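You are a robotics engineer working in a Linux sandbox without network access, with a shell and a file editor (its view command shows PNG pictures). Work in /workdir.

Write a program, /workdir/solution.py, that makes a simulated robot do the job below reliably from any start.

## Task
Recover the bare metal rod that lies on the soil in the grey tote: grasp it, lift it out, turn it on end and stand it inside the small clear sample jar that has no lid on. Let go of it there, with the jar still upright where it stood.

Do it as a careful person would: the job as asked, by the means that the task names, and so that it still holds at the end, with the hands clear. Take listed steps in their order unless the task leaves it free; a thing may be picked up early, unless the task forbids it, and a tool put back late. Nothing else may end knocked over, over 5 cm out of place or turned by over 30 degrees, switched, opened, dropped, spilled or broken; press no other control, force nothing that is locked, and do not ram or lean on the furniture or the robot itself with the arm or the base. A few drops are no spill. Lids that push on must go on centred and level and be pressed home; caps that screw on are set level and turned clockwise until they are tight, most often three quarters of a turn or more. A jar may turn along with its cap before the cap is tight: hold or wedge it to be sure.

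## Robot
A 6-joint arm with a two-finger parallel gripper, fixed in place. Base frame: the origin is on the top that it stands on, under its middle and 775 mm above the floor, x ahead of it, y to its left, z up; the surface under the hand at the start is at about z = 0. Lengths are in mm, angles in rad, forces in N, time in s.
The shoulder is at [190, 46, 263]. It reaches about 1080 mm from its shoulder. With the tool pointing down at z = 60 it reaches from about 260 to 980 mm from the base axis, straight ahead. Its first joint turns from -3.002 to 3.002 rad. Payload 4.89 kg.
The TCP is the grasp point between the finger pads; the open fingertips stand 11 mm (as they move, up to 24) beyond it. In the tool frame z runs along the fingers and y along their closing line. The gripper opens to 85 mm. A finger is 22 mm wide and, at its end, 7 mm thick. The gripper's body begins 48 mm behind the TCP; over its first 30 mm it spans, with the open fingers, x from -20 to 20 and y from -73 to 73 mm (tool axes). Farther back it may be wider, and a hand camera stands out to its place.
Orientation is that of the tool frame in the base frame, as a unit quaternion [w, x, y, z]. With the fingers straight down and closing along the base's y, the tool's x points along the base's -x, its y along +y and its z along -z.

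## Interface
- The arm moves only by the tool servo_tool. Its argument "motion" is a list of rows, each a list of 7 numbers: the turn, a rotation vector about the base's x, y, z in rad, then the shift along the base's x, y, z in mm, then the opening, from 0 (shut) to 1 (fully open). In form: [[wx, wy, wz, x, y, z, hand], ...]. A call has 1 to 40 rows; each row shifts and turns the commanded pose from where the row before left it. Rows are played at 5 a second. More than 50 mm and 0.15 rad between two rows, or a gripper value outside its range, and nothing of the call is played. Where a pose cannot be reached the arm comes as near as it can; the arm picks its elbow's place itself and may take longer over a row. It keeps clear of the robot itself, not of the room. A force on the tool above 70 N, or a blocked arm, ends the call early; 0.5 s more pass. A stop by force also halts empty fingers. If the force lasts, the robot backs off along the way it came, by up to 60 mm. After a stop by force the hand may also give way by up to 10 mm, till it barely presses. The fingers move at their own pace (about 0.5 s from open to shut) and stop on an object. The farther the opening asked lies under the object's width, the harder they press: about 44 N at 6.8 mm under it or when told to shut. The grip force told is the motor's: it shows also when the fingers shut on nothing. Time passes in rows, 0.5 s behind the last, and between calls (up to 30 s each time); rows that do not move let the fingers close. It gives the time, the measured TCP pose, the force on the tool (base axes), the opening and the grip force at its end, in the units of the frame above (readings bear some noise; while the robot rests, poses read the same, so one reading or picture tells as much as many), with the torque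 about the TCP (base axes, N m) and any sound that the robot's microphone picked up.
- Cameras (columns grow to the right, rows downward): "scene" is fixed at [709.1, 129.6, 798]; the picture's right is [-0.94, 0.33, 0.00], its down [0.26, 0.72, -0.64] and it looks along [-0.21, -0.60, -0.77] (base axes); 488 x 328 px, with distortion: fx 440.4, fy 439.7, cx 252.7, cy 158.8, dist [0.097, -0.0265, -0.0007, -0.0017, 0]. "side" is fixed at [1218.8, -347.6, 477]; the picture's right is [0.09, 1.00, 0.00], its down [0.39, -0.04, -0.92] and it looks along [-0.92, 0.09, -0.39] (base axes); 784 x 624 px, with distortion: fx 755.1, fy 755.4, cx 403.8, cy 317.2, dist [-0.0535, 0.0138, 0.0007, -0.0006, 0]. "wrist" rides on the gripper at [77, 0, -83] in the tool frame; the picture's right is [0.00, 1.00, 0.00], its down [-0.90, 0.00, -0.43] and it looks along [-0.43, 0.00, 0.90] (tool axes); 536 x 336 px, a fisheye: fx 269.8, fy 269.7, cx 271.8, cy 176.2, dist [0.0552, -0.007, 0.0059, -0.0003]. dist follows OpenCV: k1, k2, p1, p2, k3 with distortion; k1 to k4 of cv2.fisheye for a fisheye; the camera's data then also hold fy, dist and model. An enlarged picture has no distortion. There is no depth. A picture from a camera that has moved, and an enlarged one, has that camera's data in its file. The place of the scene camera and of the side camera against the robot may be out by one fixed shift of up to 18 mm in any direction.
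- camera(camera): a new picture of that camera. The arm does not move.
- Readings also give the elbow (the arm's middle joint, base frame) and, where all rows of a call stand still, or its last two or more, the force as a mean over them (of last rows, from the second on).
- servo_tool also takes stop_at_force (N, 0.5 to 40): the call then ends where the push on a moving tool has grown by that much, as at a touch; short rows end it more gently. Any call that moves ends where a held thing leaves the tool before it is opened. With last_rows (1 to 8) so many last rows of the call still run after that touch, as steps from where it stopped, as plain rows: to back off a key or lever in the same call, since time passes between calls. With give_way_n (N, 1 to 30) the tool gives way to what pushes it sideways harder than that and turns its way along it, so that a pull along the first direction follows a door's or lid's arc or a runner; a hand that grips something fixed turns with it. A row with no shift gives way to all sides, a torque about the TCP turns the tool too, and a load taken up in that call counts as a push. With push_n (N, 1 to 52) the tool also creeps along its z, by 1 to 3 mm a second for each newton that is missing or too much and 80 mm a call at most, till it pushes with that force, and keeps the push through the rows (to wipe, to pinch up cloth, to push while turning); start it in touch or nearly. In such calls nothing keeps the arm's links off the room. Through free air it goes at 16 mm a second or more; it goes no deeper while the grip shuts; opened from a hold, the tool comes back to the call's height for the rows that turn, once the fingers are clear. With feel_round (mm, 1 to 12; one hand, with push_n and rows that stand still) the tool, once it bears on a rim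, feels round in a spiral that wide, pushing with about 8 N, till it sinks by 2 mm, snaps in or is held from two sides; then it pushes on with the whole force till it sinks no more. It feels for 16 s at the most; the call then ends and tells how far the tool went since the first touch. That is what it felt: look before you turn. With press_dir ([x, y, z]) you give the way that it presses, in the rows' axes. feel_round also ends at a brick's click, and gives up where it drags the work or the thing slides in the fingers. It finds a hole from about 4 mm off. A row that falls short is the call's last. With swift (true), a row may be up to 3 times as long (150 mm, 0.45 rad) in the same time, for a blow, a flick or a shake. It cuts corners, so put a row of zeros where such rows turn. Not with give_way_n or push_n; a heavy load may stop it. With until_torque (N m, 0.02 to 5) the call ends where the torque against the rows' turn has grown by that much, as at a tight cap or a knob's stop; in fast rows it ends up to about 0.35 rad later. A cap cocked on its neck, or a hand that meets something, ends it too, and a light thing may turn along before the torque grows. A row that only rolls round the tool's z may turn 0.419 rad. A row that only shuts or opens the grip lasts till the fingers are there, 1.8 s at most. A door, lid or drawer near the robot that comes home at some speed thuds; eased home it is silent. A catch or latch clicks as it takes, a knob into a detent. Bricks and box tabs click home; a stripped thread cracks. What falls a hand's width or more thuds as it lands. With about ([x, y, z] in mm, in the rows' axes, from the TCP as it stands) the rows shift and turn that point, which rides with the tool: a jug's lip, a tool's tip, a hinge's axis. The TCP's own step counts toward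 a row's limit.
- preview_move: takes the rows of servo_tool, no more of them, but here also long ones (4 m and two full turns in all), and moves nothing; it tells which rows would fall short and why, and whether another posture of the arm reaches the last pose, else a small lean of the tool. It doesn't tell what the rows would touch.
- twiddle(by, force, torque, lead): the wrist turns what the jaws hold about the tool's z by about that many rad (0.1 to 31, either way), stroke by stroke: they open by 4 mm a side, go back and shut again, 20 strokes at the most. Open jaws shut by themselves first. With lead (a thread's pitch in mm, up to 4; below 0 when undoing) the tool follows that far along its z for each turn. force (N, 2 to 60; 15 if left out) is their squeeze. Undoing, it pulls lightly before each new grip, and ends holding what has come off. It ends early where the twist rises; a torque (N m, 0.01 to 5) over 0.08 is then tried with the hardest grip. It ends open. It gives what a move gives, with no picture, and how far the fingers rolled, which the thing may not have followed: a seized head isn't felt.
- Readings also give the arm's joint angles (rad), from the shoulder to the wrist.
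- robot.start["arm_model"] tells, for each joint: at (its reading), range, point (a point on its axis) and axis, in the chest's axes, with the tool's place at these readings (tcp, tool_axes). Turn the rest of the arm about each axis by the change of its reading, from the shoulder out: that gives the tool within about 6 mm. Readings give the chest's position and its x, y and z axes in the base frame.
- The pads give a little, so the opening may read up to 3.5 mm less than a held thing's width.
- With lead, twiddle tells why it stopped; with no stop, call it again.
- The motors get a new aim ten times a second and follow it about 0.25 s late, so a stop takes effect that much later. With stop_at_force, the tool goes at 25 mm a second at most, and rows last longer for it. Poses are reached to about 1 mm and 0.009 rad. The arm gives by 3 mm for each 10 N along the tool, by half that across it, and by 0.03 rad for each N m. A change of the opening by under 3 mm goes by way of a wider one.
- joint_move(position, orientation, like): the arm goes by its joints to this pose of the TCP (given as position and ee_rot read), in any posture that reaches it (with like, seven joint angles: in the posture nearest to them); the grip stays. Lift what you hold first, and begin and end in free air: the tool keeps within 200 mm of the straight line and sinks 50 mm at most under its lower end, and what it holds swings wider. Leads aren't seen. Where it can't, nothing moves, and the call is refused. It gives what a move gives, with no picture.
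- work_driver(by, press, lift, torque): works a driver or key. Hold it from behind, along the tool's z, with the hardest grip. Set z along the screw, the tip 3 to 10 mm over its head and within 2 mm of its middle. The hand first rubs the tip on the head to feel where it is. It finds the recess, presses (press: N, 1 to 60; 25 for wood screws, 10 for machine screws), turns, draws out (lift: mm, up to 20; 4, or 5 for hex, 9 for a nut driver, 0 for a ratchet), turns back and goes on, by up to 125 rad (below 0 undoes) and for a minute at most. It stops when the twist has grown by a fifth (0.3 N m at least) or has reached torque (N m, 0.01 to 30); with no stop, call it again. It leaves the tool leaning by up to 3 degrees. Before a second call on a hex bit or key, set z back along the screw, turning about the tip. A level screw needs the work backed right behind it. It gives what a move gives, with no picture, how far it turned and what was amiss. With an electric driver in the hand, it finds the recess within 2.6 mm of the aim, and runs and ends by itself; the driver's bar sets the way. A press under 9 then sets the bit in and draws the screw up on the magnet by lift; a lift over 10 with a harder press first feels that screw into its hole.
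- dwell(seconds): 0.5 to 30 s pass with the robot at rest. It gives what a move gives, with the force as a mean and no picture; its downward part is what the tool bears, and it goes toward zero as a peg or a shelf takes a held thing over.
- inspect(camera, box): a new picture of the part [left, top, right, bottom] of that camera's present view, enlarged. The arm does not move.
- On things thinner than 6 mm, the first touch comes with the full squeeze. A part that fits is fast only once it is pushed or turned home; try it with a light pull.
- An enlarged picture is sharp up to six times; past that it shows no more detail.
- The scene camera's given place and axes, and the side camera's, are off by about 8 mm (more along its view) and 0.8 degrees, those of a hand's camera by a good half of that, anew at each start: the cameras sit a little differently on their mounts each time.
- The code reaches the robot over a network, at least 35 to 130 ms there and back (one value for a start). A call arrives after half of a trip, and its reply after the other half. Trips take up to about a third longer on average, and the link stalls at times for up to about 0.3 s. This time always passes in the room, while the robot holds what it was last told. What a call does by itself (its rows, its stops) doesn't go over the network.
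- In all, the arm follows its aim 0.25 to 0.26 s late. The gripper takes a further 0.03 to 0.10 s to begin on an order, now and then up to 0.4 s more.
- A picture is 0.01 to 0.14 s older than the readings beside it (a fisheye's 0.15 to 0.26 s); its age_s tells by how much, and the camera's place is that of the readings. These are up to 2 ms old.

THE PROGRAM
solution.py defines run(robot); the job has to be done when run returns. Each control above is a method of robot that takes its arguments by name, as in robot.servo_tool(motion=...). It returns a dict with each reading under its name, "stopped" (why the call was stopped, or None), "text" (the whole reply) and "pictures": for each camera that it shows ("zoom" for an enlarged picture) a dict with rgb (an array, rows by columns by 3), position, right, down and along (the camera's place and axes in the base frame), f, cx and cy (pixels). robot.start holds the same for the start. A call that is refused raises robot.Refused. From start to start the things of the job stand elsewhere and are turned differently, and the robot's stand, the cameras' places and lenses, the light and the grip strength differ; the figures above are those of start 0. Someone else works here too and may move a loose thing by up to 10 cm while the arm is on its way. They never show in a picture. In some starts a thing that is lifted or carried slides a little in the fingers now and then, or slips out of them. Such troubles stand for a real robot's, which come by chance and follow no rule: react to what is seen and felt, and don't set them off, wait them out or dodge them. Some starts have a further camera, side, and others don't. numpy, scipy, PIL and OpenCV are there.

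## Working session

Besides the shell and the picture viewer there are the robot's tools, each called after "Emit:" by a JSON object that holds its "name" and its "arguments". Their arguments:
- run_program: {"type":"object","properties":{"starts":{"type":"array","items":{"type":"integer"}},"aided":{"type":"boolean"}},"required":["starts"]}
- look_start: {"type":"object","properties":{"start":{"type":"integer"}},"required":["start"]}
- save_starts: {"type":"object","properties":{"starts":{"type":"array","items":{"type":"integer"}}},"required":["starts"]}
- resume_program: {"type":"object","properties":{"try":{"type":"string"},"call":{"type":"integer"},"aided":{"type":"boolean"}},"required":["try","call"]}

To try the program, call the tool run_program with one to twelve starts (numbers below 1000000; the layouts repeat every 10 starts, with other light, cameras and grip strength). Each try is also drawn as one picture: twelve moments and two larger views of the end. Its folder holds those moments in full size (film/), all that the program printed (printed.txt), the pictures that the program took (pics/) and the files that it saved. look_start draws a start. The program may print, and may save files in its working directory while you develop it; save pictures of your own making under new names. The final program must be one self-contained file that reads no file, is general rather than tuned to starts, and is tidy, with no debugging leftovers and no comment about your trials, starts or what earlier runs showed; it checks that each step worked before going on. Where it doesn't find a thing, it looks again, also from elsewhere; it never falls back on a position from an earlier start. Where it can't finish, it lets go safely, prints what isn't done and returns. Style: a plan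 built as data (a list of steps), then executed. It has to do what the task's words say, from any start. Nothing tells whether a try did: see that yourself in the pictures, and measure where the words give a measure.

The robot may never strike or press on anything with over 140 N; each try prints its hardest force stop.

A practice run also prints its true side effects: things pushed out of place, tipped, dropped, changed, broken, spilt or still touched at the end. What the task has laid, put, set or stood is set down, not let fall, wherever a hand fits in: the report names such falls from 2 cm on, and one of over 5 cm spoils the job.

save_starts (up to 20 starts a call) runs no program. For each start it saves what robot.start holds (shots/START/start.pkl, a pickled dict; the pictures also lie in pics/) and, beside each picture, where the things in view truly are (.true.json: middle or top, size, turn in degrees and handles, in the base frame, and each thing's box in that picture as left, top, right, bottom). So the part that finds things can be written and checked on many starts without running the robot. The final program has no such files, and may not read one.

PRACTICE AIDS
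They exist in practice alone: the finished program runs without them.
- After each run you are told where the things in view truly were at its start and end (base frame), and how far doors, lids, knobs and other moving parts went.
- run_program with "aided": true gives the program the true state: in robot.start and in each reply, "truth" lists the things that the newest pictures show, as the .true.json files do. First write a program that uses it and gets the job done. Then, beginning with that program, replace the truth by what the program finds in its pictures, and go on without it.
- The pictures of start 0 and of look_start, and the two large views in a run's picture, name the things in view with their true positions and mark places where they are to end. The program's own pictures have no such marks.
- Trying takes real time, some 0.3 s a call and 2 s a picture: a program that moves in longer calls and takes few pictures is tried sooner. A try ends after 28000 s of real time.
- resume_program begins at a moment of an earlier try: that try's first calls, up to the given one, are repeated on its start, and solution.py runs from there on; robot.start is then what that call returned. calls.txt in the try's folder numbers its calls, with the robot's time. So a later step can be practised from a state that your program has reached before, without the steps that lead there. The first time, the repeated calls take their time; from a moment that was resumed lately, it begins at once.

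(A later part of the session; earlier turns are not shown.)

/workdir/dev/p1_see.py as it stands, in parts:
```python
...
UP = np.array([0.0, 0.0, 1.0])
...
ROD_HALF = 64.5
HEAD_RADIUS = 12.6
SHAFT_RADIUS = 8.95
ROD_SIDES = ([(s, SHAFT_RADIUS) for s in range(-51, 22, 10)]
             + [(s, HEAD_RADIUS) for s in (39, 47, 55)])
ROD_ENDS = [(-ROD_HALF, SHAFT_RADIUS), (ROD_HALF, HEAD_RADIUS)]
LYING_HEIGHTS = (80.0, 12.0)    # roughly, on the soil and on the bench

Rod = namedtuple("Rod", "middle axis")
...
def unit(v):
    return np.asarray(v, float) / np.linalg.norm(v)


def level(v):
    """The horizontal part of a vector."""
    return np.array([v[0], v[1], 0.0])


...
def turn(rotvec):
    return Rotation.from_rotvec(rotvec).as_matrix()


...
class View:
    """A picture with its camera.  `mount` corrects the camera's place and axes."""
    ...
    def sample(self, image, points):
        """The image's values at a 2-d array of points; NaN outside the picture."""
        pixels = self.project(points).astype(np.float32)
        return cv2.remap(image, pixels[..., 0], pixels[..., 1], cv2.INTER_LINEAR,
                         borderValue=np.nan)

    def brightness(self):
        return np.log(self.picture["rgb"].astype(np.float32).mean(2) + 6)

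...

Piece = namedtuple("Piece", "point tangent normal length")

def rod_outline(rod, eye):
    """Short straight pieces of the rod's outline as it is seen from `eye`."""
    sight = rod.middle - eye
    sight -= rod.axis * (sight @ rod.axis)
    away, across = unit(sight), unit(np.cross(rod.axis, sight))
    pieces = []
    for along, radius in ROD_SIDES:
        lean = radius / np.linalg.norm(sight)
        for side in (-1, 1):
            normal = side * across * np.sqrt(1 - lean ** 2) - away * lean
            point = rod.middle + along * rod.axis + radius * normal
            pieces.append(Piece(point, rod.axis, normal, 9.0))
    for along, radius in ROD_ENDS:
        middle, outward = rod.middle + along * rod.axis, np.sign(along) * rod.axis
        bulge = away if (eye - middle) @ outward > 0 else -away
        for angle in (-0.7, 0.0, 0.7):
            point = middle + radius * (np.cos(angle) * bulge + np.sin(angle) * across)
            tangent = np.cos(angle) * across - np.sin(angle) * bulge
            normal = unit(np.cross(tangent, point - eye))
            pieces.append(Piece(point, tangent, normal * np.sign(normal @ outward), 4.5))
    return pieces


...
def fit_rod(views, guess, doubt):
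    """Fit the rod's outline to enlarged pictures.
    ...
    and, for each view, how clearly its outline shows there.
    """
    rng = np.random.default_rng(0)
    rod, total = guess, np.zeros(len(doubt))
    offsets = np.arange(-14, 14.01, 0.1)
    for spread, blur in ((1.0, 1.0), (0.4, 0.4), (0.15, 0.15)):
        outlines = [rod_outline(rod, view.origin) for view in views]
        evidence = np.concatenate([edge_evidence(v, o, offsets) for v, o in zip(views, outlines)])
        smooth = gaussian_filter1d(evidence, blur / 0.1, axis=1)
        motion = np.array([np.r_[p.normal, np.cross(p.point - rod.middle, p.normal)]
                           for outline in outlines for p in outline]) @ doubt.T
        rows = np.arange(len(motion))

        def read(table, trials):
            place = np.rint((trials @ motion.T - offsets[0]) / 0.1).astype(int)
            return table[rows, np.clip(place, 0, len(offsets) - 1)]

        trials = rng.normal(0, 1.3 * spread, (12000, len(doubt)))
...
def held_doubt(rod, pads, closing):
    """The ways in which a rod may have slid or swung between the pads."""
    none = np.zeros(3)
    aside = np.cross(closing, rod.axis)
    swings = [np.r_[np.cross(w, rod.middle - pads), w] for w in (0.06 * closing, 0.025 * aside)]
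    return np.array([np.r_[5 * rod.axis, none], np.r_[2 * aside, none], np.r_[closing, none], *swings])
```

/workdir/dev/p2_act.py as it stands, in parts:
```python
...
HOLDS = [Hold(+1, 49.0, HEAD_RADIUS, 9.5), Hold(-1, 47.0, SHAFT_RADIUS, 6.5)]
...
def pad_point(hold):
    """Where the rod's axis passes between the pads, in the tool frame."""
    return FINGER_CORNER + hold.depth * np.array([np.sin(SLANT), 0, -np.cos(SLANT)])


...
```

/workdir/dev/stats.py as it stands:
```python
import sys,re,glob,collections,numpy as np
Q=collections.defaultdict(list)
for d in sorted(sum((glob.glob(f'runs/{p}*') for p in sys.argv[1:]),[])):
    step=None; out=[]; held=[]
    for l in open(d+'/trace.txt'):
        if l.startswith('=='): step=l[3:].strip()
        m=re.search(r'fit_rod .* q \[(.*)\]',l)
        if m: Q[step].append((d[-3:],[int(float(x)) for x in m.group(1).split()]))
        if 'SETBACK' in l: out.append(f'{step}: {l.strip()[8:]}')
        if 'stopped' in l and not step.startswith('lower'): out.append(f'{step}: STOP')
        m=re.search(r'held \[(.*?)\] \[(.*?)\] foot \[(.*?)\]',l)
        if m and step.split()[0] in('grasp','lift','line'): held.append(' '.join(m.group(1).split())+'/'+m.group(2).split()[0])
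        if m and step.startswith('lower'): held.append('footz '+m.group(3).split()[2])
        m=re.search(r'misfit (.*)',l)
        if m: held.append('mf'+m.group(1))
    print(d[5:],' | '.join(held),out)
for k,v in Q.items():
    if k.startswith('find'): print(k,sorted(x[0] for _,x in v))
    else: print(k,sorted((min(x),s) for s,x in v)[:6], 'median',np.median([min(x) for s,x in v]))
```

View /workdir/pics/m.png

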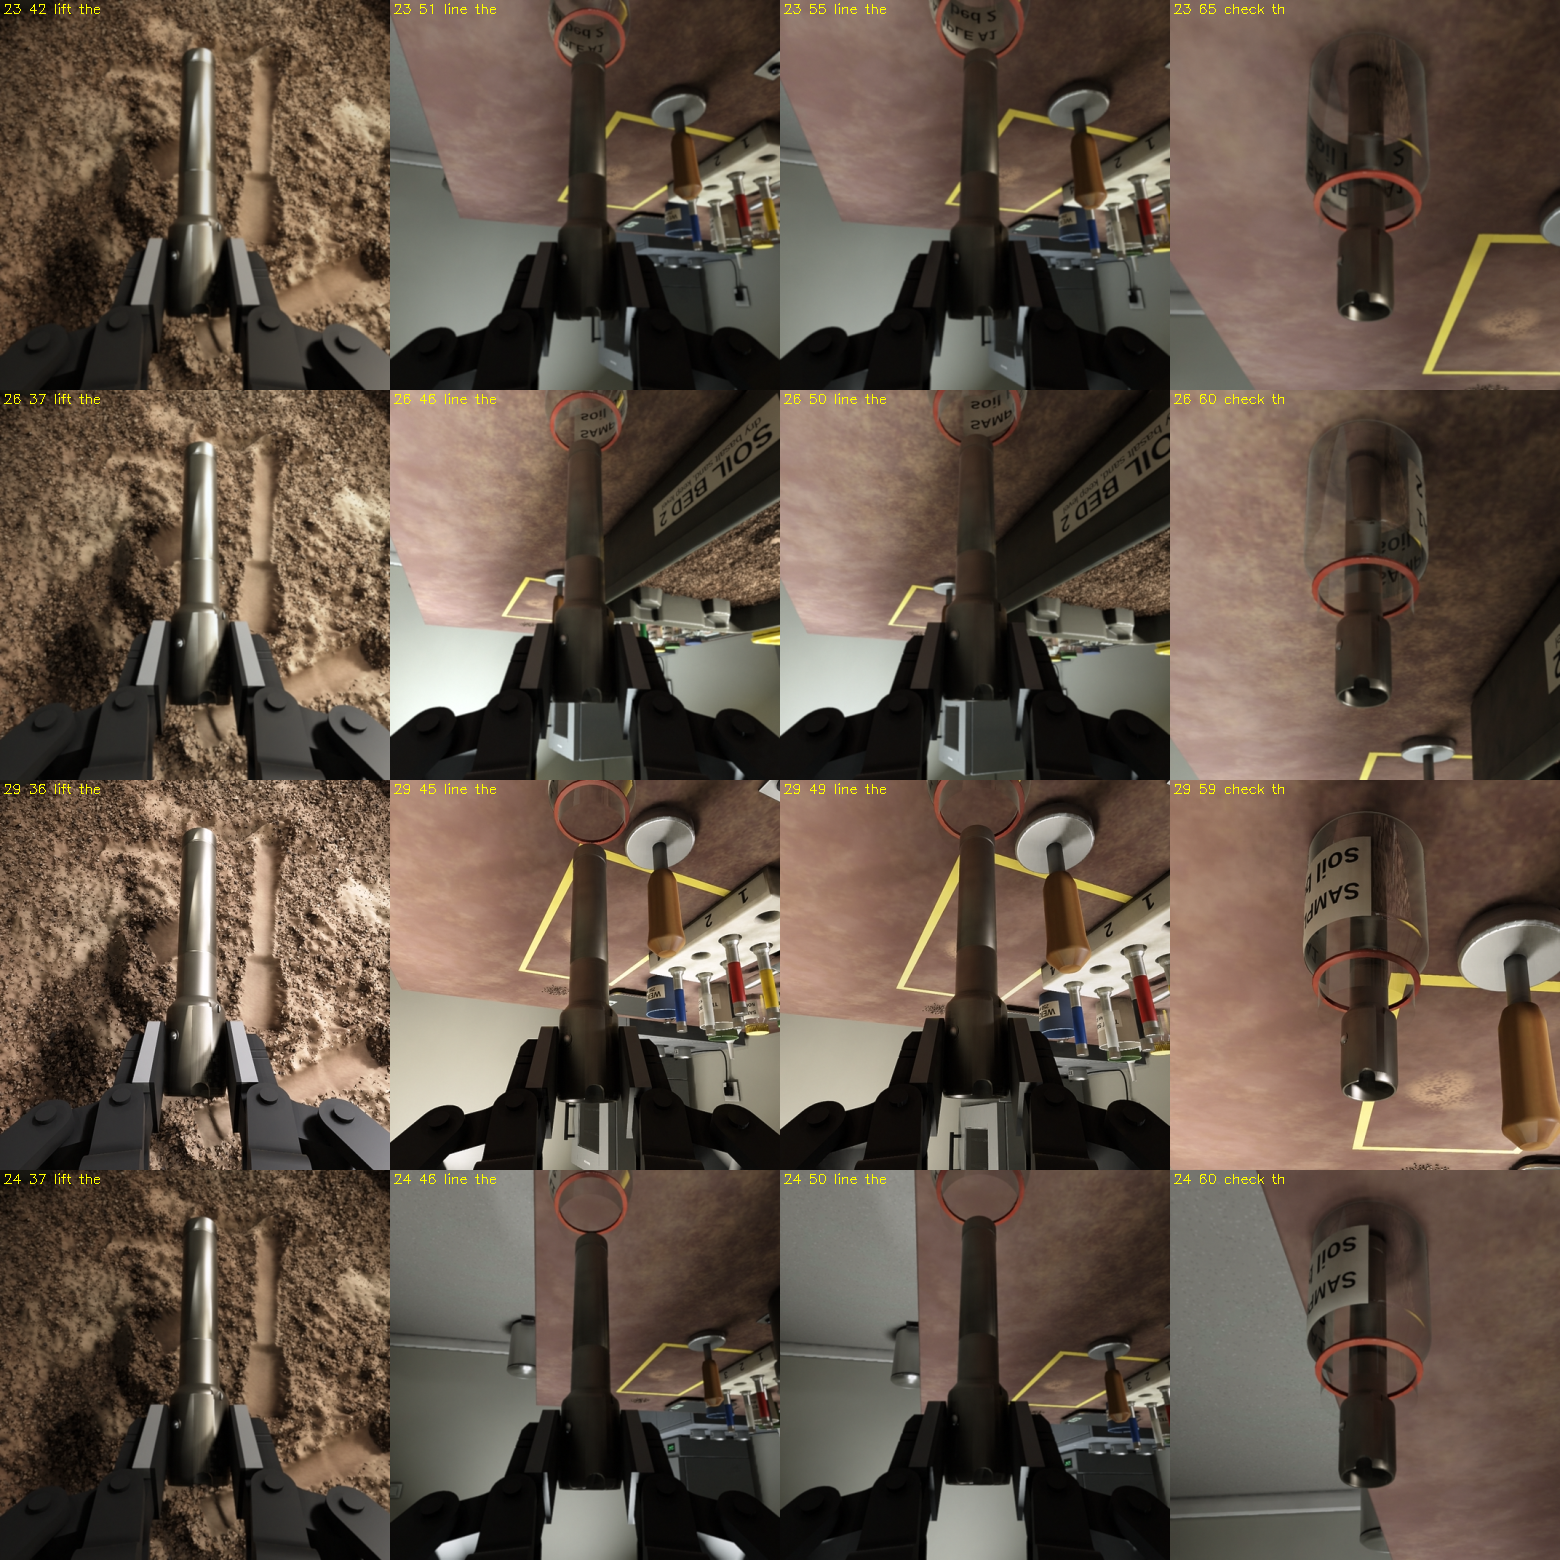

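```bash
cd /workdir; for s in 20 24 26 29; do echo S $s; sed -n '/== line/,/== let go/p' runs/006_start$s/trace.txt | grep -E 'truth|fit_rod' | cut -c1-110; done
cat > dev/t.py <<'E'
import sys,pickle,glob,time; sys.path.insert(0,'dev')
from p1_see import *
np.set_printoptions(precision=2,suppress=True)
doubt = np.array([[5, 0, 0, 0, 0, 0], [0, 5, 0, 0, 0, 0], [0, 0, 1, 0, 0, 0],[0, 0, 0, 0.1, 0, 0], [0, 0, 0, 0, 0.1, 0]])
for d in sorted(glob.glob('runs/006*')):
    L=pickle.load(open(d+'/log.pkl','rb')); m=L[-1][5]
    jar=np.array([t['centre'] for e in L for t in e[4].get('truth',[]) if t['name']=='sample jar'][0])
    z=[e for e in L if e[2]=='inspect' and e[1].split()[0] in('calibrate',)]
    g=Rod(level(jar)+68*UP,UP); t0=time.time()
    print(d,[fit_rod([View(e[4]['pictures']['zoom'],m)],g,doubt)[1] for e in z],(time.time()-t0)/3)
E
python3 dev/t.py
```

```text
S 20
      truth [([547.0, -421.0, 189.0], 9.0, 1), ([574.0, -431.0, 47.0], -169.0, 0)]
       fit_rod [ 547.6 -420.8  190. ] ax [ -1.6   0.4 100. ] q [84.]
      truth [([572.0, -433.0, 169.0], 10.0, 1), ([574.0, -431.0, 47.0], -169.0, 0)]
       fit_rod [ 573.2 -433.6  169.6] ax [  0.   -0.4 100. ] q [92.]
      truth [([573.0, -428.0, 68.0], 10.0, 0), ([574.0, -431.0, 47.0], -169.0, 0)]
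S 24
      truth [([447.0, -584.0, 196.0], -5.0, 5), ([468.0, -600.0, 47.0], -72.0, 0)]
       fit_rod [ 448.  -584.2  196.4] ax [-4.6  3.8 99.8] q [95.]
      truth [([466.0, -600.0, 170.0], -5.0, 1), ([468.0, -600.0, 47.0], -72.0, 0)]
       fit_rod [ 467.2 -599.9  171. ] ax [  0.4   0.  100. ] q [91.]
      truth [([466.0, -599.0, 69.0], -5.0, 1), ([468.0, -600.0, 47.0], -72.0, 0)]
S 26
      truth [([493.0, -424.0, 194.0], 4.0, 2), ([521.0, -434.0, 47.0], 120.0, 0)]
       fit_rod [ 494.3 -423.8  194.3] ax [ -1.7   1.1 100. ] q [76.]
      truth [([519.0, -434.0, 167.0], 5.0, 2), ([521.0, -434.0, 47.0], 120.0, 0)]
       fit_rod [ 520.4 -434.2  167.4] ax [ -2.2   0.8 100. ] q [68.]
      truth [([518.0, -434.0, 69.0], 5.0, 1), ([521.0, -434.0, 47.0], 120.0, 0)]
S 29
      truth [([793.0, -675.0, 195.0], 6.0, 4), ([815.0, -685.0, 47.0], -64.0, 0)]
       fit_rod [ 793.2 -675.3  195.7] ax [-6.5  4.6 99.7] q [101.]
      truth [([814.0, -686.0, 167.0], 6.0, 0), ([815.0, -685.0, 47.0], -64.0, 0)]
       fit_rod [ 814.4 -686.8  166.4] ax [ -1.2   0.1 100. ] q [89.]
      truth [([814.0, -683.0, 69.0], 6.0, 0), ([815.0, -685.0, 47.0], -64.0, 0)]
runs/006_start20 [array([0.5], dtype=float32), array([0.22], dtype=float32), array([0.17], dtype=float32)] 0.14992602666219076
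runs/006_start21 [array([0.25], dtype=float32), array([0.28], dtype=float32), array([0.26], dtype=float32)] 0.1394186019897461
runs/006_start22 [array([0.14], dtype=float32), array([0.19], dtype=float32), array([0.16], dtype=float32)] 0.13213491439819336
runs/006_start23 [array([0.33], dtype=float32), array([0.29], dtype=float32), array([0.1], dtype=float32)] 0.13070027033487955
runs/006_start24 [array([0.23], dtype=float32), array([0.34], dtype=float32), array([0.15], dtype=float32)] 0.12628833452860513
runs/006_start25 [array([0.24], dtype=float32), array([0.21], dtype=float32), array([0.2], dtype=float32)] 0.10862231254577637
runs/006_start26 [array([0.16], dtype=float32), array([0.24], dtype=float32), array([0.13], dtype=float32)] 0.12778210639953613
runs/006_start27 [array([0.21], dtype=float32), array([0.28], dtype=float32), array([0.11], dtype=float32)] 0.12274352709452312
runs/006_start28 [array([0.26], dtype=float32), array([0.42], dtype=float32), array([0.18], dtype=float32)] 0.12817994753519693
runs/006_start29 [array([0.22], dtype=float32), array([0.12], dtype=float32)] 0.09147826830546062
```

Emit:
{"name": "run_program", "arguments": {"starts": [30,31,32,33,34,35,36,37,38,39,40,41], "aided": true}}

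```text
start 30: the program ran to its end; ended at 63 s after 60 calls; force stops 0; side effects: none; picture: runs/007_start30/film.png
truly, at the start (base frame, mm): thick metal rod middle [725.0, -205.0, 82.0], turned 17.0 degrees; sample jar middle [574.0, -431.0, 47.0], turned -169.0 degrees
truly, at the end (base frame, mm): thick metal rod middle [572.0, -431.0, 68.0], turned 10.0 degrees; sample jar middle [574.0, -431.0, 47.0], turned -169.0 degrees
Done: the rod stands in the jar.

start 31: the program ran to its end; ended at 63 s after 60 calls; force stops 0; side effects: none; picture: runs/007_start31/film.png
truly, at the start (base frame, mm): thick metal rod middle [690.0, -169.0, 82.0], turned 17.0 degrees; sample jar middle [485.0, -633.0, 47.0], turned 31.0 degrees; hand rake middle [529.0, 169.0, 21.0], turned 45.0 degrees; high spot switch middle [319.0, 148.0, 65.0], turned to 18.0 degrees (shut -18.0, open 18.0); soil probe middle [325.0, 43.0, 10.0], turned 45.0 degrees; dusting brush middle [477.0, 287.0, 8.0], turned 45.0 degrees; light bar switch middle [276.0, 191.0, 65.0], turned to 18.0 degrees (shut -18.0, open 18.0)
truly, at the end (base frame, mm): thick metal rod middle [485.0, -633.0, 68.0], turned -6.0 degrees; sample jar middle [485.0, -633.0, 47.0], turned 31.0 degrees
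truly, parts that move: high spot switch turns from -18 (shut) to 18 (open) degrees: 18 at the start, 18 to 18 on the way, 18 at the end; light bar switch turns from -18 (shut) to 18 (open) degrees: 18 at the start, 18 to 18 on the way, 18 at the end
Done: the rod stands in the jar.

start 32: the program ran to its end; ended at 63 s after 60 calls; force stops 0; side effects: none; picture: runs/007_start32/film.png
truly, at the start (base frame, mm): thick metal rod middle [690.0, -169.0, 82.0], turned 17.0 degrees; sample jar middle [592.0, -495.0, 47.0], turned 173.0 degrees; hand rake middle [529.0, 169.0, 21.0], turned 45.0 degrees; high spot switch middle [319.0, 148.0, 65.0], turned to 18.0 degrees (shut -18.0, open 18.0); soil probe middle [325.0, 43.0, 10.0], turned 45.0 degrees
truly, at the end (base frame, mm): thick metal rod middle [591.0, -495.0, 68.0], turned 9.0 degrees; sample jar middle [592.0, -495.0, 47.0], turned 173.0 degrees
truly, parts that move: high spot switch turns from -18 (shut) to 18 (open) degrees: 18 at the start, 18 to 18 on the way, 18 at the end
Done: the rod stands in the jar.

start 33: the program ran to its end; ended at 66 s after 60 calls; force stops 0; side effects: none; picture: runs/007_start33/film.png
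truly, at the start (base frame, mm): thick metal rod middle [654.0, -134.0, 82.0], turned 17.0 degrees; sample jar middle [659.0, -621.0, 47.0], turned 28.0 degrees; hand rake middle [493.0, 204.0, 21.0], turned 45.0 degrees
truly, at the end (base frame, mm): thick metal rod middle [657.0, -619.0, 68.0], turned 3.0 degrees; sample jar middle [659.0, -621.0, 47.0], turned 28.0 degrees; soil tamper middle [856.0, -587.0, 68.0], turned -45.0 degrees
Done: the rod stands in the jar.

start 34: the program ran to its end; ended at 65 s after 60 calls; force stops 0; side effects: none; picture: runs/007_start34/film.png
truly, at the start (base frame, mm): thick metal rod middle [690.0, -169.0, 82.0], turned 17.0 degrees; sample jar middle [468.0, -600.0, 47.0], turned -72.0 degrees
truly, at the end (base frame, mm): thick metal rod middle [467.0, -599.0, 68.0], turned -5.0 degrees; sample jar middle [468.0, -600.0, 47.0], turned -72.0 degrees
Done: the rod stands in the jar.

start 35: the program ran to its end; ended at 62 s after 60 calls; force stops 0; side effects: none; picture: runs/007_start35/film.png
truly, at the start (base frame, mm): thick metal rod middle [690.0, -169.0, 82.0], turned 17.0 degrees; sample jar middle [579.0, -577.0, 47.0], turned 89.0 degrees; high spot switch middle [319.0, 148.0, 65.0], turned to 18.0 degrees (shut -18.0, open 18.0); soil probe middle [325.0, 43.0, 10.0], turned 45.0 degrees; hand rake middle [529.0, 169.0, 21.0], turned 45.0 degrees; light bar switch middle [276.0, 191.0, 65.0], turned to 18.0 degrees (shut -18.0, open 18.0)
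truly, at the end (base frame, mm): thick metal rod middle [576.0, -578.0, 68.0], turned 2.0 degrees; sample jar middle [579.0, -577.0, 47.0], turned 89.0 degrees
truly, parts that move: high spot switch turns from -18 (shut) to 18 (open) degrees: 18 at the start, 18 to 18 on the way, 18 at the end; light bar switch turns from -18 (shut) to 18 (open) degrees: 18 at the start, 18 to 18 on the way, 18 at the end
Done: the rod stands in the jar.

start 36: the program ran to its end; ended at 67 s after 68 calls; force stops 0; side effects: none; picture: runs/007_start36/film.png
truly, at the start (base frame, mm): thick metal rod middle [725.0, -205.0, 82.0], turned 17.0 degrees; sample jar middle [521.0, -434.0, 47.0], turned 120.0 degrees; hand rake middle [564.0, 133.0, 21.0], turned 45.0 degrees; high spot switch middle [354.0, 112.0, 65.0], turned to 18.0 degrees (shut -18.0, open 18.0); soil probe middle [361.0, 7.0, 10.0], turned 45.0 degrees; light bar switch middle [311.0, 156.0, 65.0], turned to 18.0 degrees (shut -18.0, open 18.0); dusting brush middle [513.0, 251.0, 8.0], turned 45.0 degrees
truly, at the end (base frame, mm): thick metal rod middle [521.0, -434.0, 68.0], turned 8.0 degrees; sample jar middle [521.0, -434.0, 47.0], turned 120.0 degrees
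truly, parts that move: high spot switch turns from -18 (shut) to 18 (open) degrees: 18 at the start, 18 to 18 on the way, 18 at the end; light bar switch turns from -18 (shut) to 18 (open) degrees: 18 at the start, 18 to 18 on the way, 18 at the end
Done: the rod stands in the jar.

start 37: the program ran to its end; ended at 62 s after 60 calls; force stops 0; side effects: none; picture: runs/007_start37/film.png
truly, at the start (base frame, mm): thick metal rod middle [725.0, -205.0, 82.0], turned 17.0 degrees; sample jar middle [596.0, -640.0, 47.0], turned 41.0 degrees
truly, at the end (base frame, mm): thick metal rod middle [595.0, -640.0, 68.0], turned -1.0 degrees; sample jar middle [596.0, -640.0, 47.0], turned 41.0 degrees
Done: the rod stands in the jar.

start 38: the program ran to its end; ended at 59 s after 60 calls; force stops 0; side effects: none; picture: runs/007_start38/film.png
truly, at the start (base frame, mm): thick metal rod middle [690.0, -169.0, 82.0], turned 17.0 degrees; sample jar middle [559.0, -434.0, 47.0], turned -17.0 degrees; soil probe middle [325.0, 43.0, 10.0], turned 45.0 degrees; high spot switch middle [319.0, 148.0, 65.0], turned to 18.0 degrees (shut -18.0, open 18.0)
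truly, at the end (base frame, mm): thick metal rod middle [558.0, -436.0, 68.0], turned 9.0 degrees; sample jar middle [559.0, -434.0, 47.0], turned -17.0 degrees
truly, parts that move: high spot switch turns from -18 (shut) to 18 (open) degrees: 18 at the start, 18 to 18 on the way, 18 at the end
Done: the rod stands in the jar.

start 39: the program ran to its end; ended at 57 s after 59 calls; force stops 0; side effects: none; picture: runs/007_start39/film.png
truly, at the start (base frame, mm): thick metal rod middle [725.0, -205.0, 82.0], turned 17.0 degrees; sample jar middle [815.0, -685.0, 47.0], turned -64.0 degrees
truly, at the end (base frame, mm): thick metal rod middle [814.0, -684.0, 68.0], turned 9.0 degrees; sample jar middle [815.0, -685.0, 47.0], turned -64.0 degrees; soil tamper middle [926.0, -658.0, 68.0], turned -45.0 degrees; sleeved rod middle [1103.0, -594.0, 80.0], turned 5.0 degrees; sleeved rod middle [1103.0, -509.0, 80.0], turned 155.0 degrees
Done: the rod stands in the jar.

start 40: the program ran to its end; ended at 60 s after 60 calls; force stops 0; side effects: none; picture: runs/007_start40/film.png
truly, at the start (base frame, mm): thick metal rod middle [725.0, -205.0, 82.0], turned 17.0 degrees; sample jar middle [574.0, -431.0, 47.0], turned -169.0 degrees
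truly, at the end (base frame, mm): thick metal rod middle [571.0, -429.0, 68.0], turned 12.0 degrees; sample jar middle [574.0, -431.0, 47.0], turned -169.0 degrees
Done: the rod stands in the jar.

start 41: the program ran to its end; ended at 66 s after 60 calls; force stops 0; side effects: none; picture: runs/007_start41/film.png
truly, at the start (base frame, mm): thick metal rod middle [690.0, -170.0, 82.0], turned 17.0 degrees; sample jar middle [485.0, -634.0, 47.0], turned 31.0 degrees
truly, at the end (base frame, mm): thick metal rod middle [485.0, -632.0, 68.0], turned -4.0 degrees; sample jar middle [485.0, -634.0, 47.0], turned 31.0 degrees
Done: the rod stands in the jar.
```

```bash
cd /workdir; python3 dev/stats.py 007; sed -n '/== grasp/,$p' runs/007_start36/trace.txt | cut -c1-140
```

```text
007_start30 mf0.07 | 30.3 0. 51.3/-70.6 | 30.3 -0.7 52.3/-70.6 | 29.4 0.2 52.8/-70.2 | footz 3.5 []
007_start31 mf0.09 | 30.5 -0. 50.9/-70.7 | 30.6 0.3 51.4/-71.4 | 30.3 -0.4 53.1/-70.6 | footz 3.8 []
007_start32 mf0.06 | 30.5 0. 50.6/-71.1 | 30.8 0.2 51.3/-70.8 | 28.9 0.4 51./-72. | footz 4.5 []
007_start33 mf0.06 | 30.9 -0. 52.7/-70.6 | 31.6 -0.2 53.1/-69.5 | 28.6 0.1 54.7/-68.2 | footz 5.9 []
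007_start34 mf0.06 | 30.1 -0. 51.3/-70.2 | 29.5 -0.2 52.3/-71.7 | 34.5 0. 57.5/-71. | footz 4.8 []
007_start35 mf0.09 | 29.7 0. 50./-70.6 | 29. 0. 50.9/-71.4 | 27.8 0.2 51.1/-71. | footz 4.5 []
007_start36 mf0.09 | 30.3 0. 51.7/-70.3 | 30.1 0.7 52.3/-70.7 | 29.1 0.2 53.5/-70.3 | footz 3.2 []
007_start37 mf0.07 | 30.1 0. 51.6/-70.8 | 29.8 0.8 51.9/-71.6 | 28.7 0.8 52.3/-71.5 | footz 5.5 []
007_start38 mf0.05 | 29.5 -0. 52.9/-70.2 | 29.7 -0.9 52.9/-69.7 | 35.5 -0.8 57.8/-69.8 | footz 4. []
007_start39 mf0.09 | 31.2 -0. 50.8/-70.8 | 31. 0.2 51.7/-70.6 | 29.6 0.7 50.2/-69.1 | footz 3.6 []
007_start40 mf0.08 | 30.5 -0. 51.2/-70.8 | 30.2 0.6 51.7/-70.7 | 29. 0.1 52./-71.1 | footz 4.8 []
007_start41 mf0.13 | 30.9 -0. 51.1/-70.9 | 31.5 -0.2 52.7/-70.1 | 28.5 -0.1 54.7/-71.7 | footz 3.6 []
find the rod [65, 68, 69, 72, 73, 73, 73, 73, 74, 74, 75, 75, 75, 75, 76, 76, 76, 78, 79, 79, 79, 80, 82, 84, 115, 116, 121, 122, 123, 126, 126, 127, 128, 130, 130, 131, 132, 134, 134, 134, 134, 136, 141, 142, 150, 150, 151, 151]
measure the rod [(90, 't31'), (91, 't36'), (92, 't35'), (101, 't31'), (101, 't40'), (104, 't41')] median 120.0
lift the rod [(87, 't31'), (88, 't35'), (90, 't41'), (93, 't30'), (93, 't40'), (95, 't37')] median 97.0
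line the rod up with the jar [(80, 't35'), (81, 't32'), (82, 't36'), (82, 't40'), (83, 't40'), (84, 't35')] median 89.5
check that the rod stands in the jar [(66, 't41'), (69, 't40'), (71, 't31'), (73, 't34'), (75, 't30'), (77, 't39')] median 78.5
== grasp the rod
    32 t32.0 rows 3 at [745.1, -258.2, 154.8] w 42.4 F [-0.1, -1.4, 0.0] 
    33 t35.0 rows 12 at [745.2, -257.8, 99.5] w 42.4 F [-0.3, -0.1, 0.5] 
    34 t36.8 rows 6 at [745.4, -258.3, 99.6] w 25.2 F [-0.2, 0.5, 0.3] 
      held [30.3  0.  51.7] [-70.3  -0.  -71.1] foot [ 700.5 -145.    79.8]
== lift the rod
    35 t38.6 rows 6 at [745.6, -258.2, 138.8] w 25.2 F [-0.5, 0.4, -1.2] 
      truth [([725.0, -205.0, 121.0], 17.0, 87), ([521.0, -434.0, 47.0], 120.0, 0)]
       fit_rod [ 725.  -204.4  120.9] ax [ 35.8 -93.3   3.8] q [102.]
      held [30.1  0.7 52.3] [-70.7  -1.1 -70.7] foot [ 701.9 -144.2  118.4]
== turn the rod on end
    38 t40.2 rows 3 at [745.6, -258.2, 138.8] w 25.2 F [0.4, -0.1, -0.1] 
    39 t44.0 rows 16 at [746.0, -258.4, 267.1] w 25.2 F [-0.3, 0.1, -1.1] 
      held [30.1  0.7 52.3] [-70.7  -1.1 -70.7] foot [ 751.9 -272.6  144.3]
== carry the rod to the jar
    40 t47.4 rows 14 at [422.1, -392.6, 270.6] w 25.2 F [0.2, -0.3, -0.8] 
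      truth [([437.0, -399.0, 213.0], 8.0, 1), ([521.0, -434.0, 47.0], 120.0, 0)]
       spot_collars [(0.05, [519.0, -435.0, 78.0])]
       collar (array([ 521. , -434.6,   77.7]), 40)
    43 t49.3 rows 5 at [478.7, -417.7, 254.2] w 25.2 F [0.0, 0.6, -1.0] 
      held [30.1  0.7 52.3] [-70.7  -1.1 -70.7] foot [ 493.1 -423.6  131.4]
== line the rod up with the jar
      truth [([493.0, -424.0, 196.0], 8.0, 0), ([521.0, -434.0, 47.0], 120.0, 0)]
       spot_collars [(0.09, [523.0, -435.0, 78.0])]
       collar (array([ 521.3, -434.4,   77.2]), 60)
       fit_rod [ 494.  -424.2  196.2] ax [ -0.3   0.7 100. ] q [93.]
    47 t51.4 rows 5 at [506.7, -429.4, 225.1] w 25.2 F [1.4, -0.1, -1.6] 
      truth [([521.0, -435.0, 167.0], 8.0, 1), ([521.0, -434.0, 47.0], 120.0, 0)]
       spot_collars [(0.06, [521.0, -434.0, 78.0])]
       collar (array([ 521.3, -434.4,   76.8]), 52)
       fit_rod [ 519.9 -434.7  166.4] ax [ 4.6 -2.5 99.9] q [82.]
    51 t53.1 rows 3 at [505.0, -426.8, 226.5] w 25.2 F [0.4, 0.2, -1.1] 
      truth [([522.0, -434.0, 170.0], 9.0, 3), ([521.0, -434.0, 47.0], 120.0, 0)]
       spot_collars [(0.08, [519.0, -434.0, 78.0])]
       collar (array([ 521.5, -434.5,   76.8]), 50)
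       fit_rod [ 523.5 -434.4  169. ] ax [-3.8  1.6 99.9] q [106.]
    55 t54.9 rows 3 at [505.0, -427.9, 225.7] w 25.2 F [0.1, -0.5, -0.8] 
      truth [([520.0, -434.0, 168.0], 8.0, 1), ([521.0, -434.0, 47.0], 120.0, 0)]
       spot_collars [(0.06, [522.0, -434.0, 78.0])]
       collar (array([ 521.3, -434.6,   77. ]), 52)
       fit_rod [ 521.  -434.9  167.4] ax [ -0.7   0.4 100. ] q [88.]
      held [29.1  0.2 53.5] [-70.3  -0.8 -71.1] foot [ 521.5 -435.2  102.9]
== lower the rod into the jar
    59 t60.5 rows 22 at [506.6, -428.0, 126.0] w 25.2 F [0.8, -0.5, 0.2] stopped in row 22: the force on the tool changed by as much as was 
      truth [([521.0, -434.0, 68.0], 8.0, 0), ([521.0, -434.0, 47.0], 120.0, 0)]
       spot_collars [(0.1, [519.0, -435.0, 78.0])]
       collar (array([ 520.7, -434.2,   77.6]), 51)
      held [29.1  0.2 53.5] [-70.3  -0.8 -71.1] foot [ 523.4 -435.3    3.2]
== let go
    62 t62.6 rows 4 at [507.1, -427.8, 125.9] w 60.7 F [0.4, 0.7, 0.0] 
    63 t64.8 rows 8 at [454.2, -405.4, 183.1] w 60.7 F [0.4, 0.1, -0.2] 
== check that the rod stands in the jar
    65 t66.6 rows 5 at [430.3, -361.8, 227.9] w 60.7 F [0.3, 0.0, 0.1] 
       spot_collars [(0.14, [519.0, -435.0, 78.0])]
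       collar (array([ 521.4, -434.8,   77.1]), 58)
       fit_rod [ 521.6 -435.1   67.4] ax [ -0.7   0.8 100. ] q [91.]
```

```bash
cd /workdir
for d in runs/00[67]*; do ls $d/pics | grep -c side; done | tr '\n' ' '; ls runs/007_start30/pics | head
cat > dev/t.py <<'E'
import sys,pickle,glob,time; sys.path.insert(0,'dev')
exec(open('dev/p1_see.py').read()+open('dev/p2_act.py').read())
np.set_printoptions(precision=1,suppress=True,linewidth=200)
rng=np.random.default_rng(1)
R=[]
for d in sorted(glob.glob('runs/00[67]*')):
    L=pickle.load(open(d+'/log.pkl','rb')); m=L[-1][5]
    e=[e for e in L if e[2]=='inspect' and e[1].startswith('line')][-1]
    v=View(e[4]['pictures']['zoom'],m)
    p=v.picture
    # tool pose from the wide picture before it
    w=[x for x in L if x[2]=='camera' and x[0]<e[0]][-1][4]['pictures']['wrist']
    C=np.column_stack([w[k] for k in ('right','down','along')])
    Ct=np.column_stack([[0,1,0],unit([-.9,0,-.43]),unit([-.43,0,.9])])
    A=C@Ct.T; tcp=np.array(w['position'])-A@[77,0,-83]
    pads=tcp+A@pad_point(HOLDS[0]); cl=A[:,1]
    t=np.array([t['centre'] for t in e[4]['truth'] if t['name']=='thick metal rod'][0])
    g=Rod(t,UP); true,q0=fit_rod([v],g,held_doubt(g,pads,cl)); foot=true.middle-64.5*true.axis
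    row=[]
    for sw,sl in ((0,0),(0.1,0),(-0.1,0),(0.2,0),(-0.2,0),(0.35,0),(-0.35,0),(0,10),(0,18),(0.15,12),(-0.15,12)):
        S=turn(sw*cl); ax=S@true.axis; g=Rod(pads+S@(true.middle-pads)+sl*ax,ax)
        r,q=fit_rod([v],g,held_doubt(g,pads,cl)); row.append((np.linalg.norm(r.middle-64.5*r.axis-foot),q[0],q[0]-q0[0]))
    R.append(row)
R=np.array(R)
print('err med',np.median(R[:,:,0],0)); print('err max',R[:,:,0].max(0))
bad=R[:,:,0]>5
print('n bad',bad.sum(0)); print('bad q',np.sort(R[:,:,1][bad])[::-1][:20]*100); print('bad dq',np.sort(R[:,:,2][bad])[::-1][:20]*100)
E
python3 dev/t.py
```

```text
2 2 2 4 2 2 2 2 2 2 2 2 2 2 2 2 2 2 2 2 2 2 000_scene.json
000_scene.png
000_side.json
000_side.png
000_wrist.json
000_wrist.png
001_scene.json
001_scene.png
004_wrist.json
004_wrist.png
err med [ 0.1  0.2  0.1  0.4  0.4  1.9 13.5  0.2  7.9  0.3  0.8]
err max [ 2.1  7.1  6.1  4.6  6.3 10.2 24.8  6.  19.7 14.1 15.1]
n bad [ 0  2  1  0  1  9 18  1 13  5  9]
bad q [95.1 93.2 90.8 88.8 88.  87.6 87.1 87.  86.9 86.6 86.4 85.1 84.8 83.7 83.5 83.4 82.6 82.1 82.  81.3]
bad dq [16.3 13.9 10.7 10.1 10.   9.7  2.8  2.4  1.9  0.3 -0.7 -1.9 -2.6 -3.3 -3.4 -3.6 -4.3 -5.8 -5.9 -6.2]
```

```bash
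cd /workdir; cat > dev/held.py <<'E'
import sys,pickle,glob,time; sys.path.insert(0,'/workdir/dev')
exec(open('/workdir/dev/p1_see.py').read()+open('/workdir/dev/p2_act.py').read())
np.set_printoptions(precision=1,suppress=True,linewidth=200)
def cases(pref,step):
    for d in sorted(glob.glob('/workdir/runs/'+pref)):
        L=pickle.load(open(d+'/log.pkl','rb')); m=L[-1][5]
        Z=[e for e in L if e[2]=='inspect' and e[1].startswith(step)]
        if step=='line': Z=Z[1::2]
        for e in Z:
            v=View(e[4]['pictures']['zoom'],m)
            w=[x for x in L if x[2]=='camera' and x[0]<e[0]][-1][4]['pictures']['wrist']
            C=np.column_stack([w[k] for k in ('right','down','along')])
            Ct=np.column_stack([[0,1,0],unit([-.9,0,-.43]),unit([-.43,0,.9])])
            A=C@Ct.T; tcp=np.array(w['position'])-A@[77,0,-83]
            t=[t for t in e[4]['truth'] if t['name']=='thick metal rod'][0]
            yield d[-2:],v,tcp,A,t
E
cat > dev/t.py <<'E'
exec(open('dev/held.py').read())
out=[]
for step in('lift','line'):
  acc=[];G=[]
  for n,v,tcp,A,t in cases('00[67]*',step):
    pads=tcp+A@pad_point(HOLDS[0]); ax=A@unit([-1,0,-1]); g=Rod(np.array(t['centre']),ax)
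    r,q=fit_rod([v],g,held_doubt(g,pads,A[:,1]))
    s=np.arange(-75,75,0.1); y=np.arange(-22,22,0.1); ac=unit(np.cross(r.axis,r.middle-v.origin))
    P=r.middle+s[None,:,None]*r.axis+y[:,None,None]*ac
    im=v.sample(v.brightness(),P); acc.append(im)
  m=np.nanmedian(acc,0); gr=np.nanmean([np.hypot(*np.gradient(cv2.GaussianBlur(a,(0,0),2))) for a in acc],0)
  for a in (m,gr):
    a=np.nan_to_num(a); a=(a-a.min())/(np.percentile(a,99.5)-a.min()); a=cv2.cvtColor((np.clip(a,0,1)*255).astype(np.uint8),cv2.COLOR_GRAY2BGR)
    for x in range(-70,75,10): cv2.line(a,((x+75)*10,0),((x+75)*10,25),(0,255,0),1); cv2.putText(a,str(x),((x+75)*10+2,40),0,0.5,(0,255,0),1)
    for y in (-15,-10,-5,0,5,10,15): cv2.line(a,(0,(y+22)*10),(30,(y+22)*10),(0,255,0),1)
    out.append(a)
cv2.imwrite('pics/m.png',np.vstack(out))
E
python3 dev/t.py 2>&1 | grep -v Warn
```

```text
(no output)
```

View /workdir/pics/m.png

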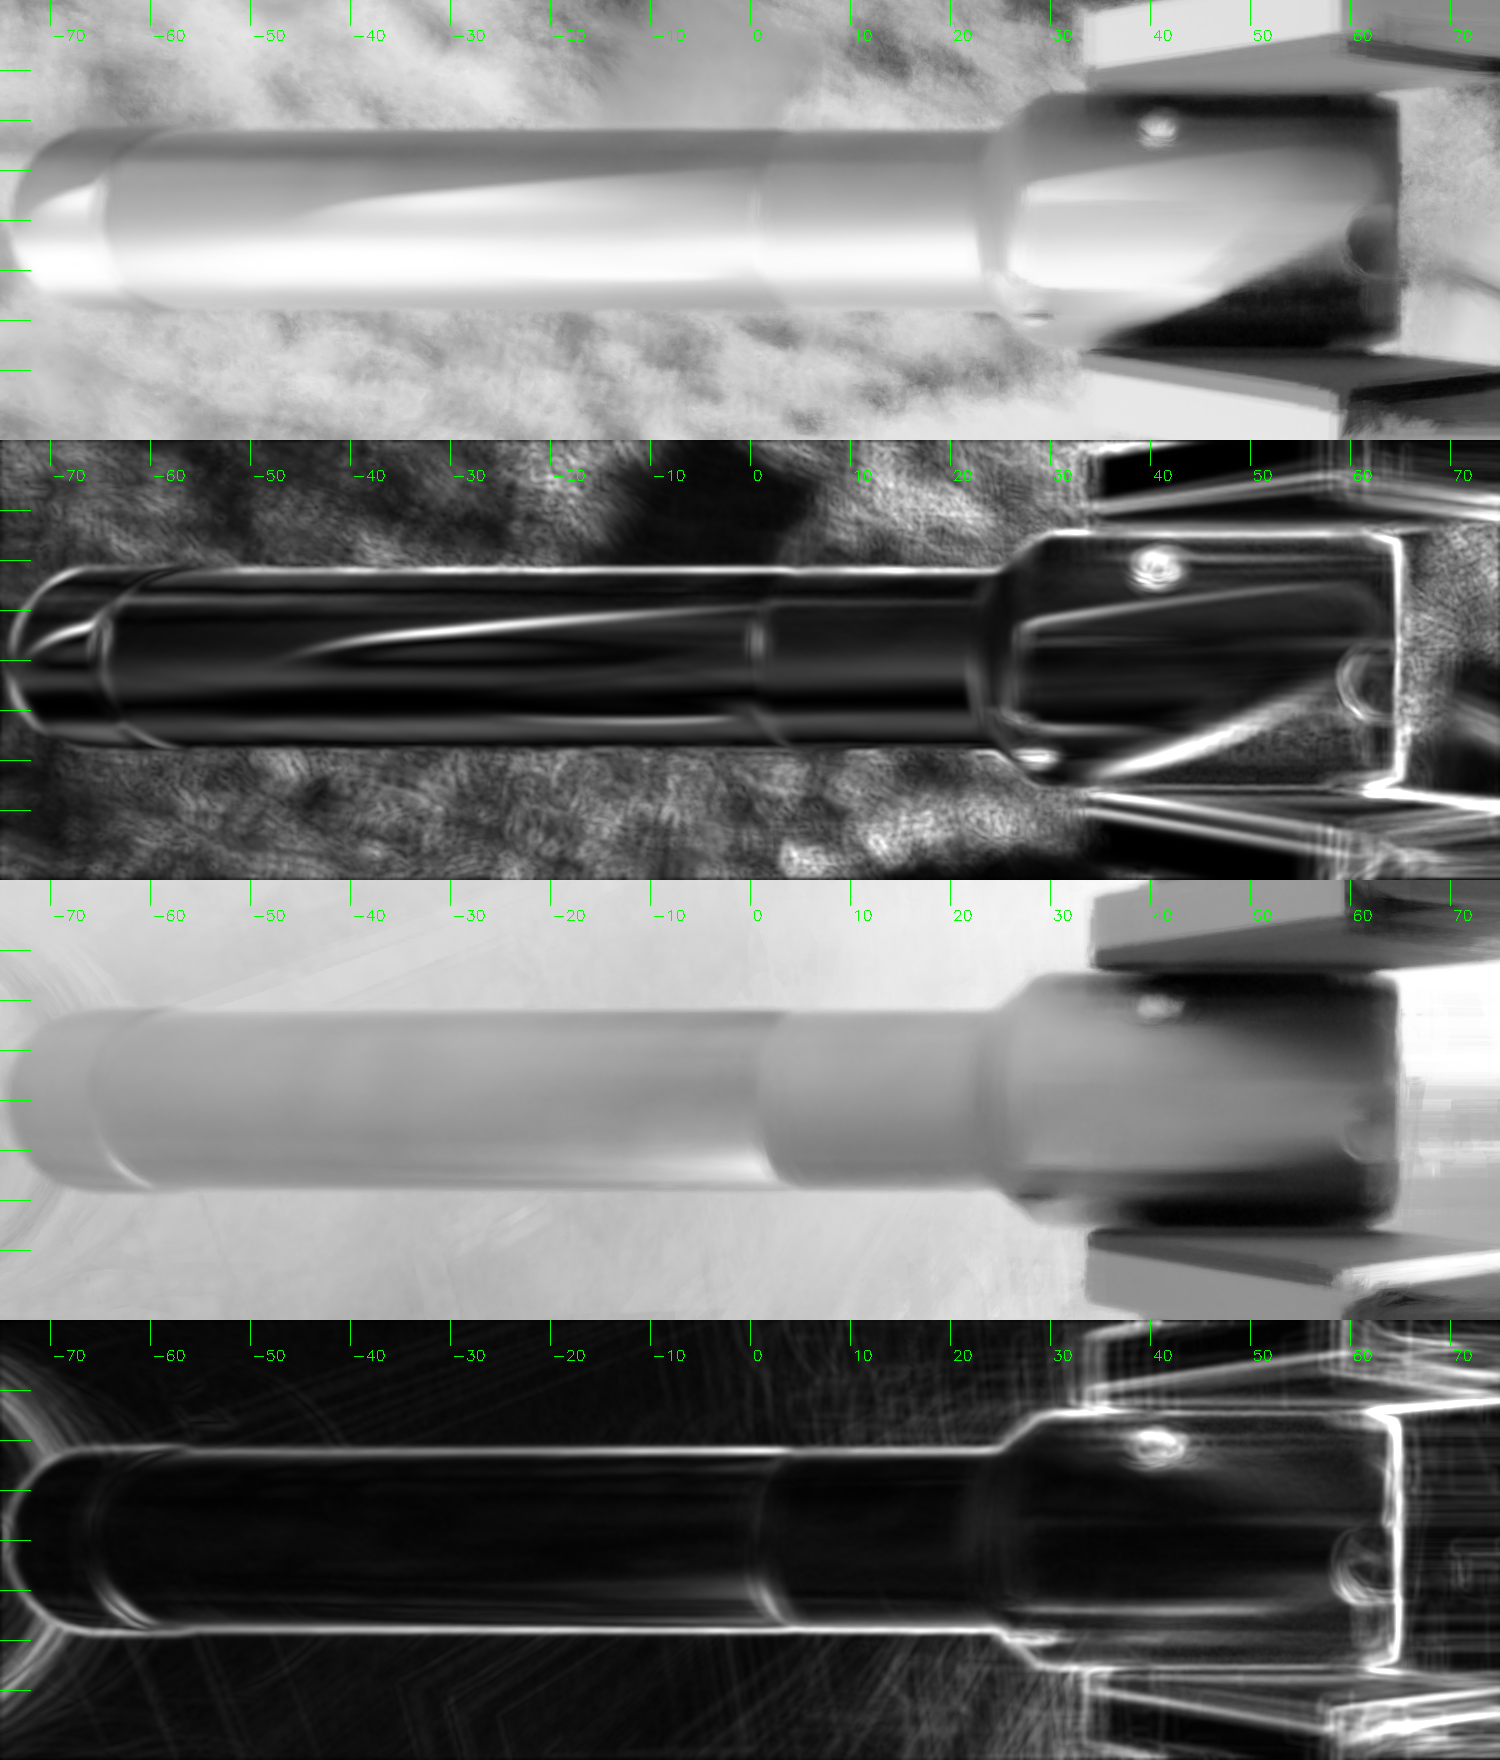

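```bash
cd /workdir; python3 - <<'E'
s=open('dev/p1_see.py').read()
s=s.replace('''ROD_SIDES = ([(s, SHAFT_RADIUS) for s in range(-51, 22, 10)]
             + [(s, HEAD_RADIUS) for s in (39, 47, 55)])
ROD_ENDS = [(-ROD_HALF, SHAFT_RADIUS), (ROD_HALF, HEAD_RADIUS)]
''','''Band = namedtuple("Band", "along radius flare length weight")
ROD_BANDS = ([Band(s, SHAFT_RADIUS, 0.0, 9.0, 1.0) for s in range(-51, 22, 10)]
             + [Band(26.8, (SHAFT_RADIUS + HEAD_RADIUS) / 2, 1.0, 3.5, 3.0)]
             + [Band(s, HEAD_RADIUS, 0.0, 9.0, 1.0) for s in (35, 45, 55)])
ROD_ENDS = [(-ROD_HALF, SHAFT_RADIUS), (ROD_HALF, HEAD_RADIUS)]
END_WEIGHT = 2.0
''')
a=s.index('Piece = namedtuple'); b=s.index('    for along, radius in ROD_ENDS:')
s=s[:a]+'''Piece = namedtuple("Piece", "point tangent normal length weight")


def rod_outline(rod, eye):
    """Short straight pieces of the rod's outline as it is seen from `eye`."""
    ahead = (rod.middle - eye) @ rod.axis
    sight = rod.middle - eye - ahead * rod.axis
    away, across = unit(sight), unit(np.cross(rod.axis, sight))
    pieces = []
    for band, side in product(ROD_BANDS, (-1, 1)):
        lean = (band.flare * (ahead + band.along) - band.radius) / np.linalg.norm(sight)
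        lean = np.clip(lean, -0.9, 0.9)
        radial = side * across * np.sqrt(1 - lean ** 2) + away * lean
        point = rod.middle + band.along * rod.axis + band.radius * radial
        pieces.append(Piece(point, unit(rod.axis + band.flare * radial),
                            unit(radial - band.flare * rod.axis), band.length, band.weight))
'''+s[b:]
s=s.replace("normal * np.sign(normal @ outward), 4.5))","normal * np.sign(normal @ outward), 4.5, END_WEIGHT))")
s=s.replace('''        smooth = gaussian_filter1d(evidence, blur / 0.1, axis=1)
''','''        weights = np.array([p.weight for outline in outlines for p in outline])
        evidence *= weights[:, None] / weights.mean()
        smooth = gaussian_filter1d(evidence, blur / 0.1, axis=1)
''')
open('dev/p1_see.py','w').write(s)
E
cat > dev/t.py <<'E'
exec(open('dev/held.py').read())
C=list(cases('00[67]*','line'))
def doubt2(rod,pads,closing,sw=0.06,sl=5):
    none = np.zeros(3); aside = np.cross(closing, rod.axis)
    swings = [np.r_[np.cross(w, rod.middle - pads), w] for w in (sw * closing, 0.025 * aside)]
    return np.array([np.r_[sl * rod.axis, none], np.r_[2 * aside, none], np.r_[closing, none], *swings])
def test(name,sw0=0.06,sl0=5):
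    R=[]
    for n,v,tcp,A,t in C[::1]:
        pads=tcp+A@pad_point(HOLDS[0]); cl=A[:,1]; c=np.array(t['centre']); ax0=unit(pads-c); row=[]
        for sw,sl in ((0,0),(0.1,0),(-0.1,0),(-0.25,0),(0,12),(-0.12,10)):
            S=turn(sw*cl); ax=S@ax0; g=Rod(pads+S@(c-pads)+sl*ax,ax)
            r,q=fit_rod([v],g,doubt2(g,pads,cl,sw0,sl0)); e=r.middle-c
            row.append((e@unit(level(A[:,2])),e[2],q[0]))
        R.append(row)
    R=np.array(R); e=np.abs(R[:,:,0]); bad=e>2.5
    print(name,'rms',np.sqrt((R[:,0,:2]**2).mean(0)),'max',e.max(0),'bad',bad.sum(0),'of',len(R),'qmin',R[:,0,2].min().round(2),'dq bad',np.sort((R[:,:,2]-R[:,:,2].max(1,keepdims=True))[bad])[::-1][:5]*100,flush=True)
B=list(ROD_BANDS)
for w,ew in((0,1),(3,2),(2,1.5)):
    ROD_BANDS[8]=B[8]._replace(weight=w); END_WEIGHT=ew
    test((w,ew))
ROD_BANDS[8]=B[8]; END_WEIGHT=2
test('wide',0.12,7)
E
python3 dev/t.py
```

```text
(0, 1) rms [1.2 1.8] max [2.7 2.7 2.8 2.2 2.2 2.7] bad [1 1 2 0 0 1] of 46 qmin 0.73 dq bad [ 0.  -1.8 -2.7 -3.4 -3.5]
(3, 2) rms [1.7 0.8] max [5.5 3.6 2.6 4.7 5.1 4.3] bad [3 5 3 5 4 5] of 46 qmin 0.62 dq bad [ 0.   0.  -0.  -0.3 -0.7]
(2, 1.5) rms [1.4 0.8] max [2.9 2.6 3.2 4.  3.  3.1] bad [1 3 3 3 2 2] of 46 qmin 0.64 dq bad [ 0.  0.  0.  0. -0.]
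wide rms [1.7 0.8] max [ 5.4  5.1  2.8  2.5 11.3  3.4] bad [3 5 3 1 5 6] of 46 qmin 0.62 dq bad [ 0.   0.   0.   0.  -0.3]
```

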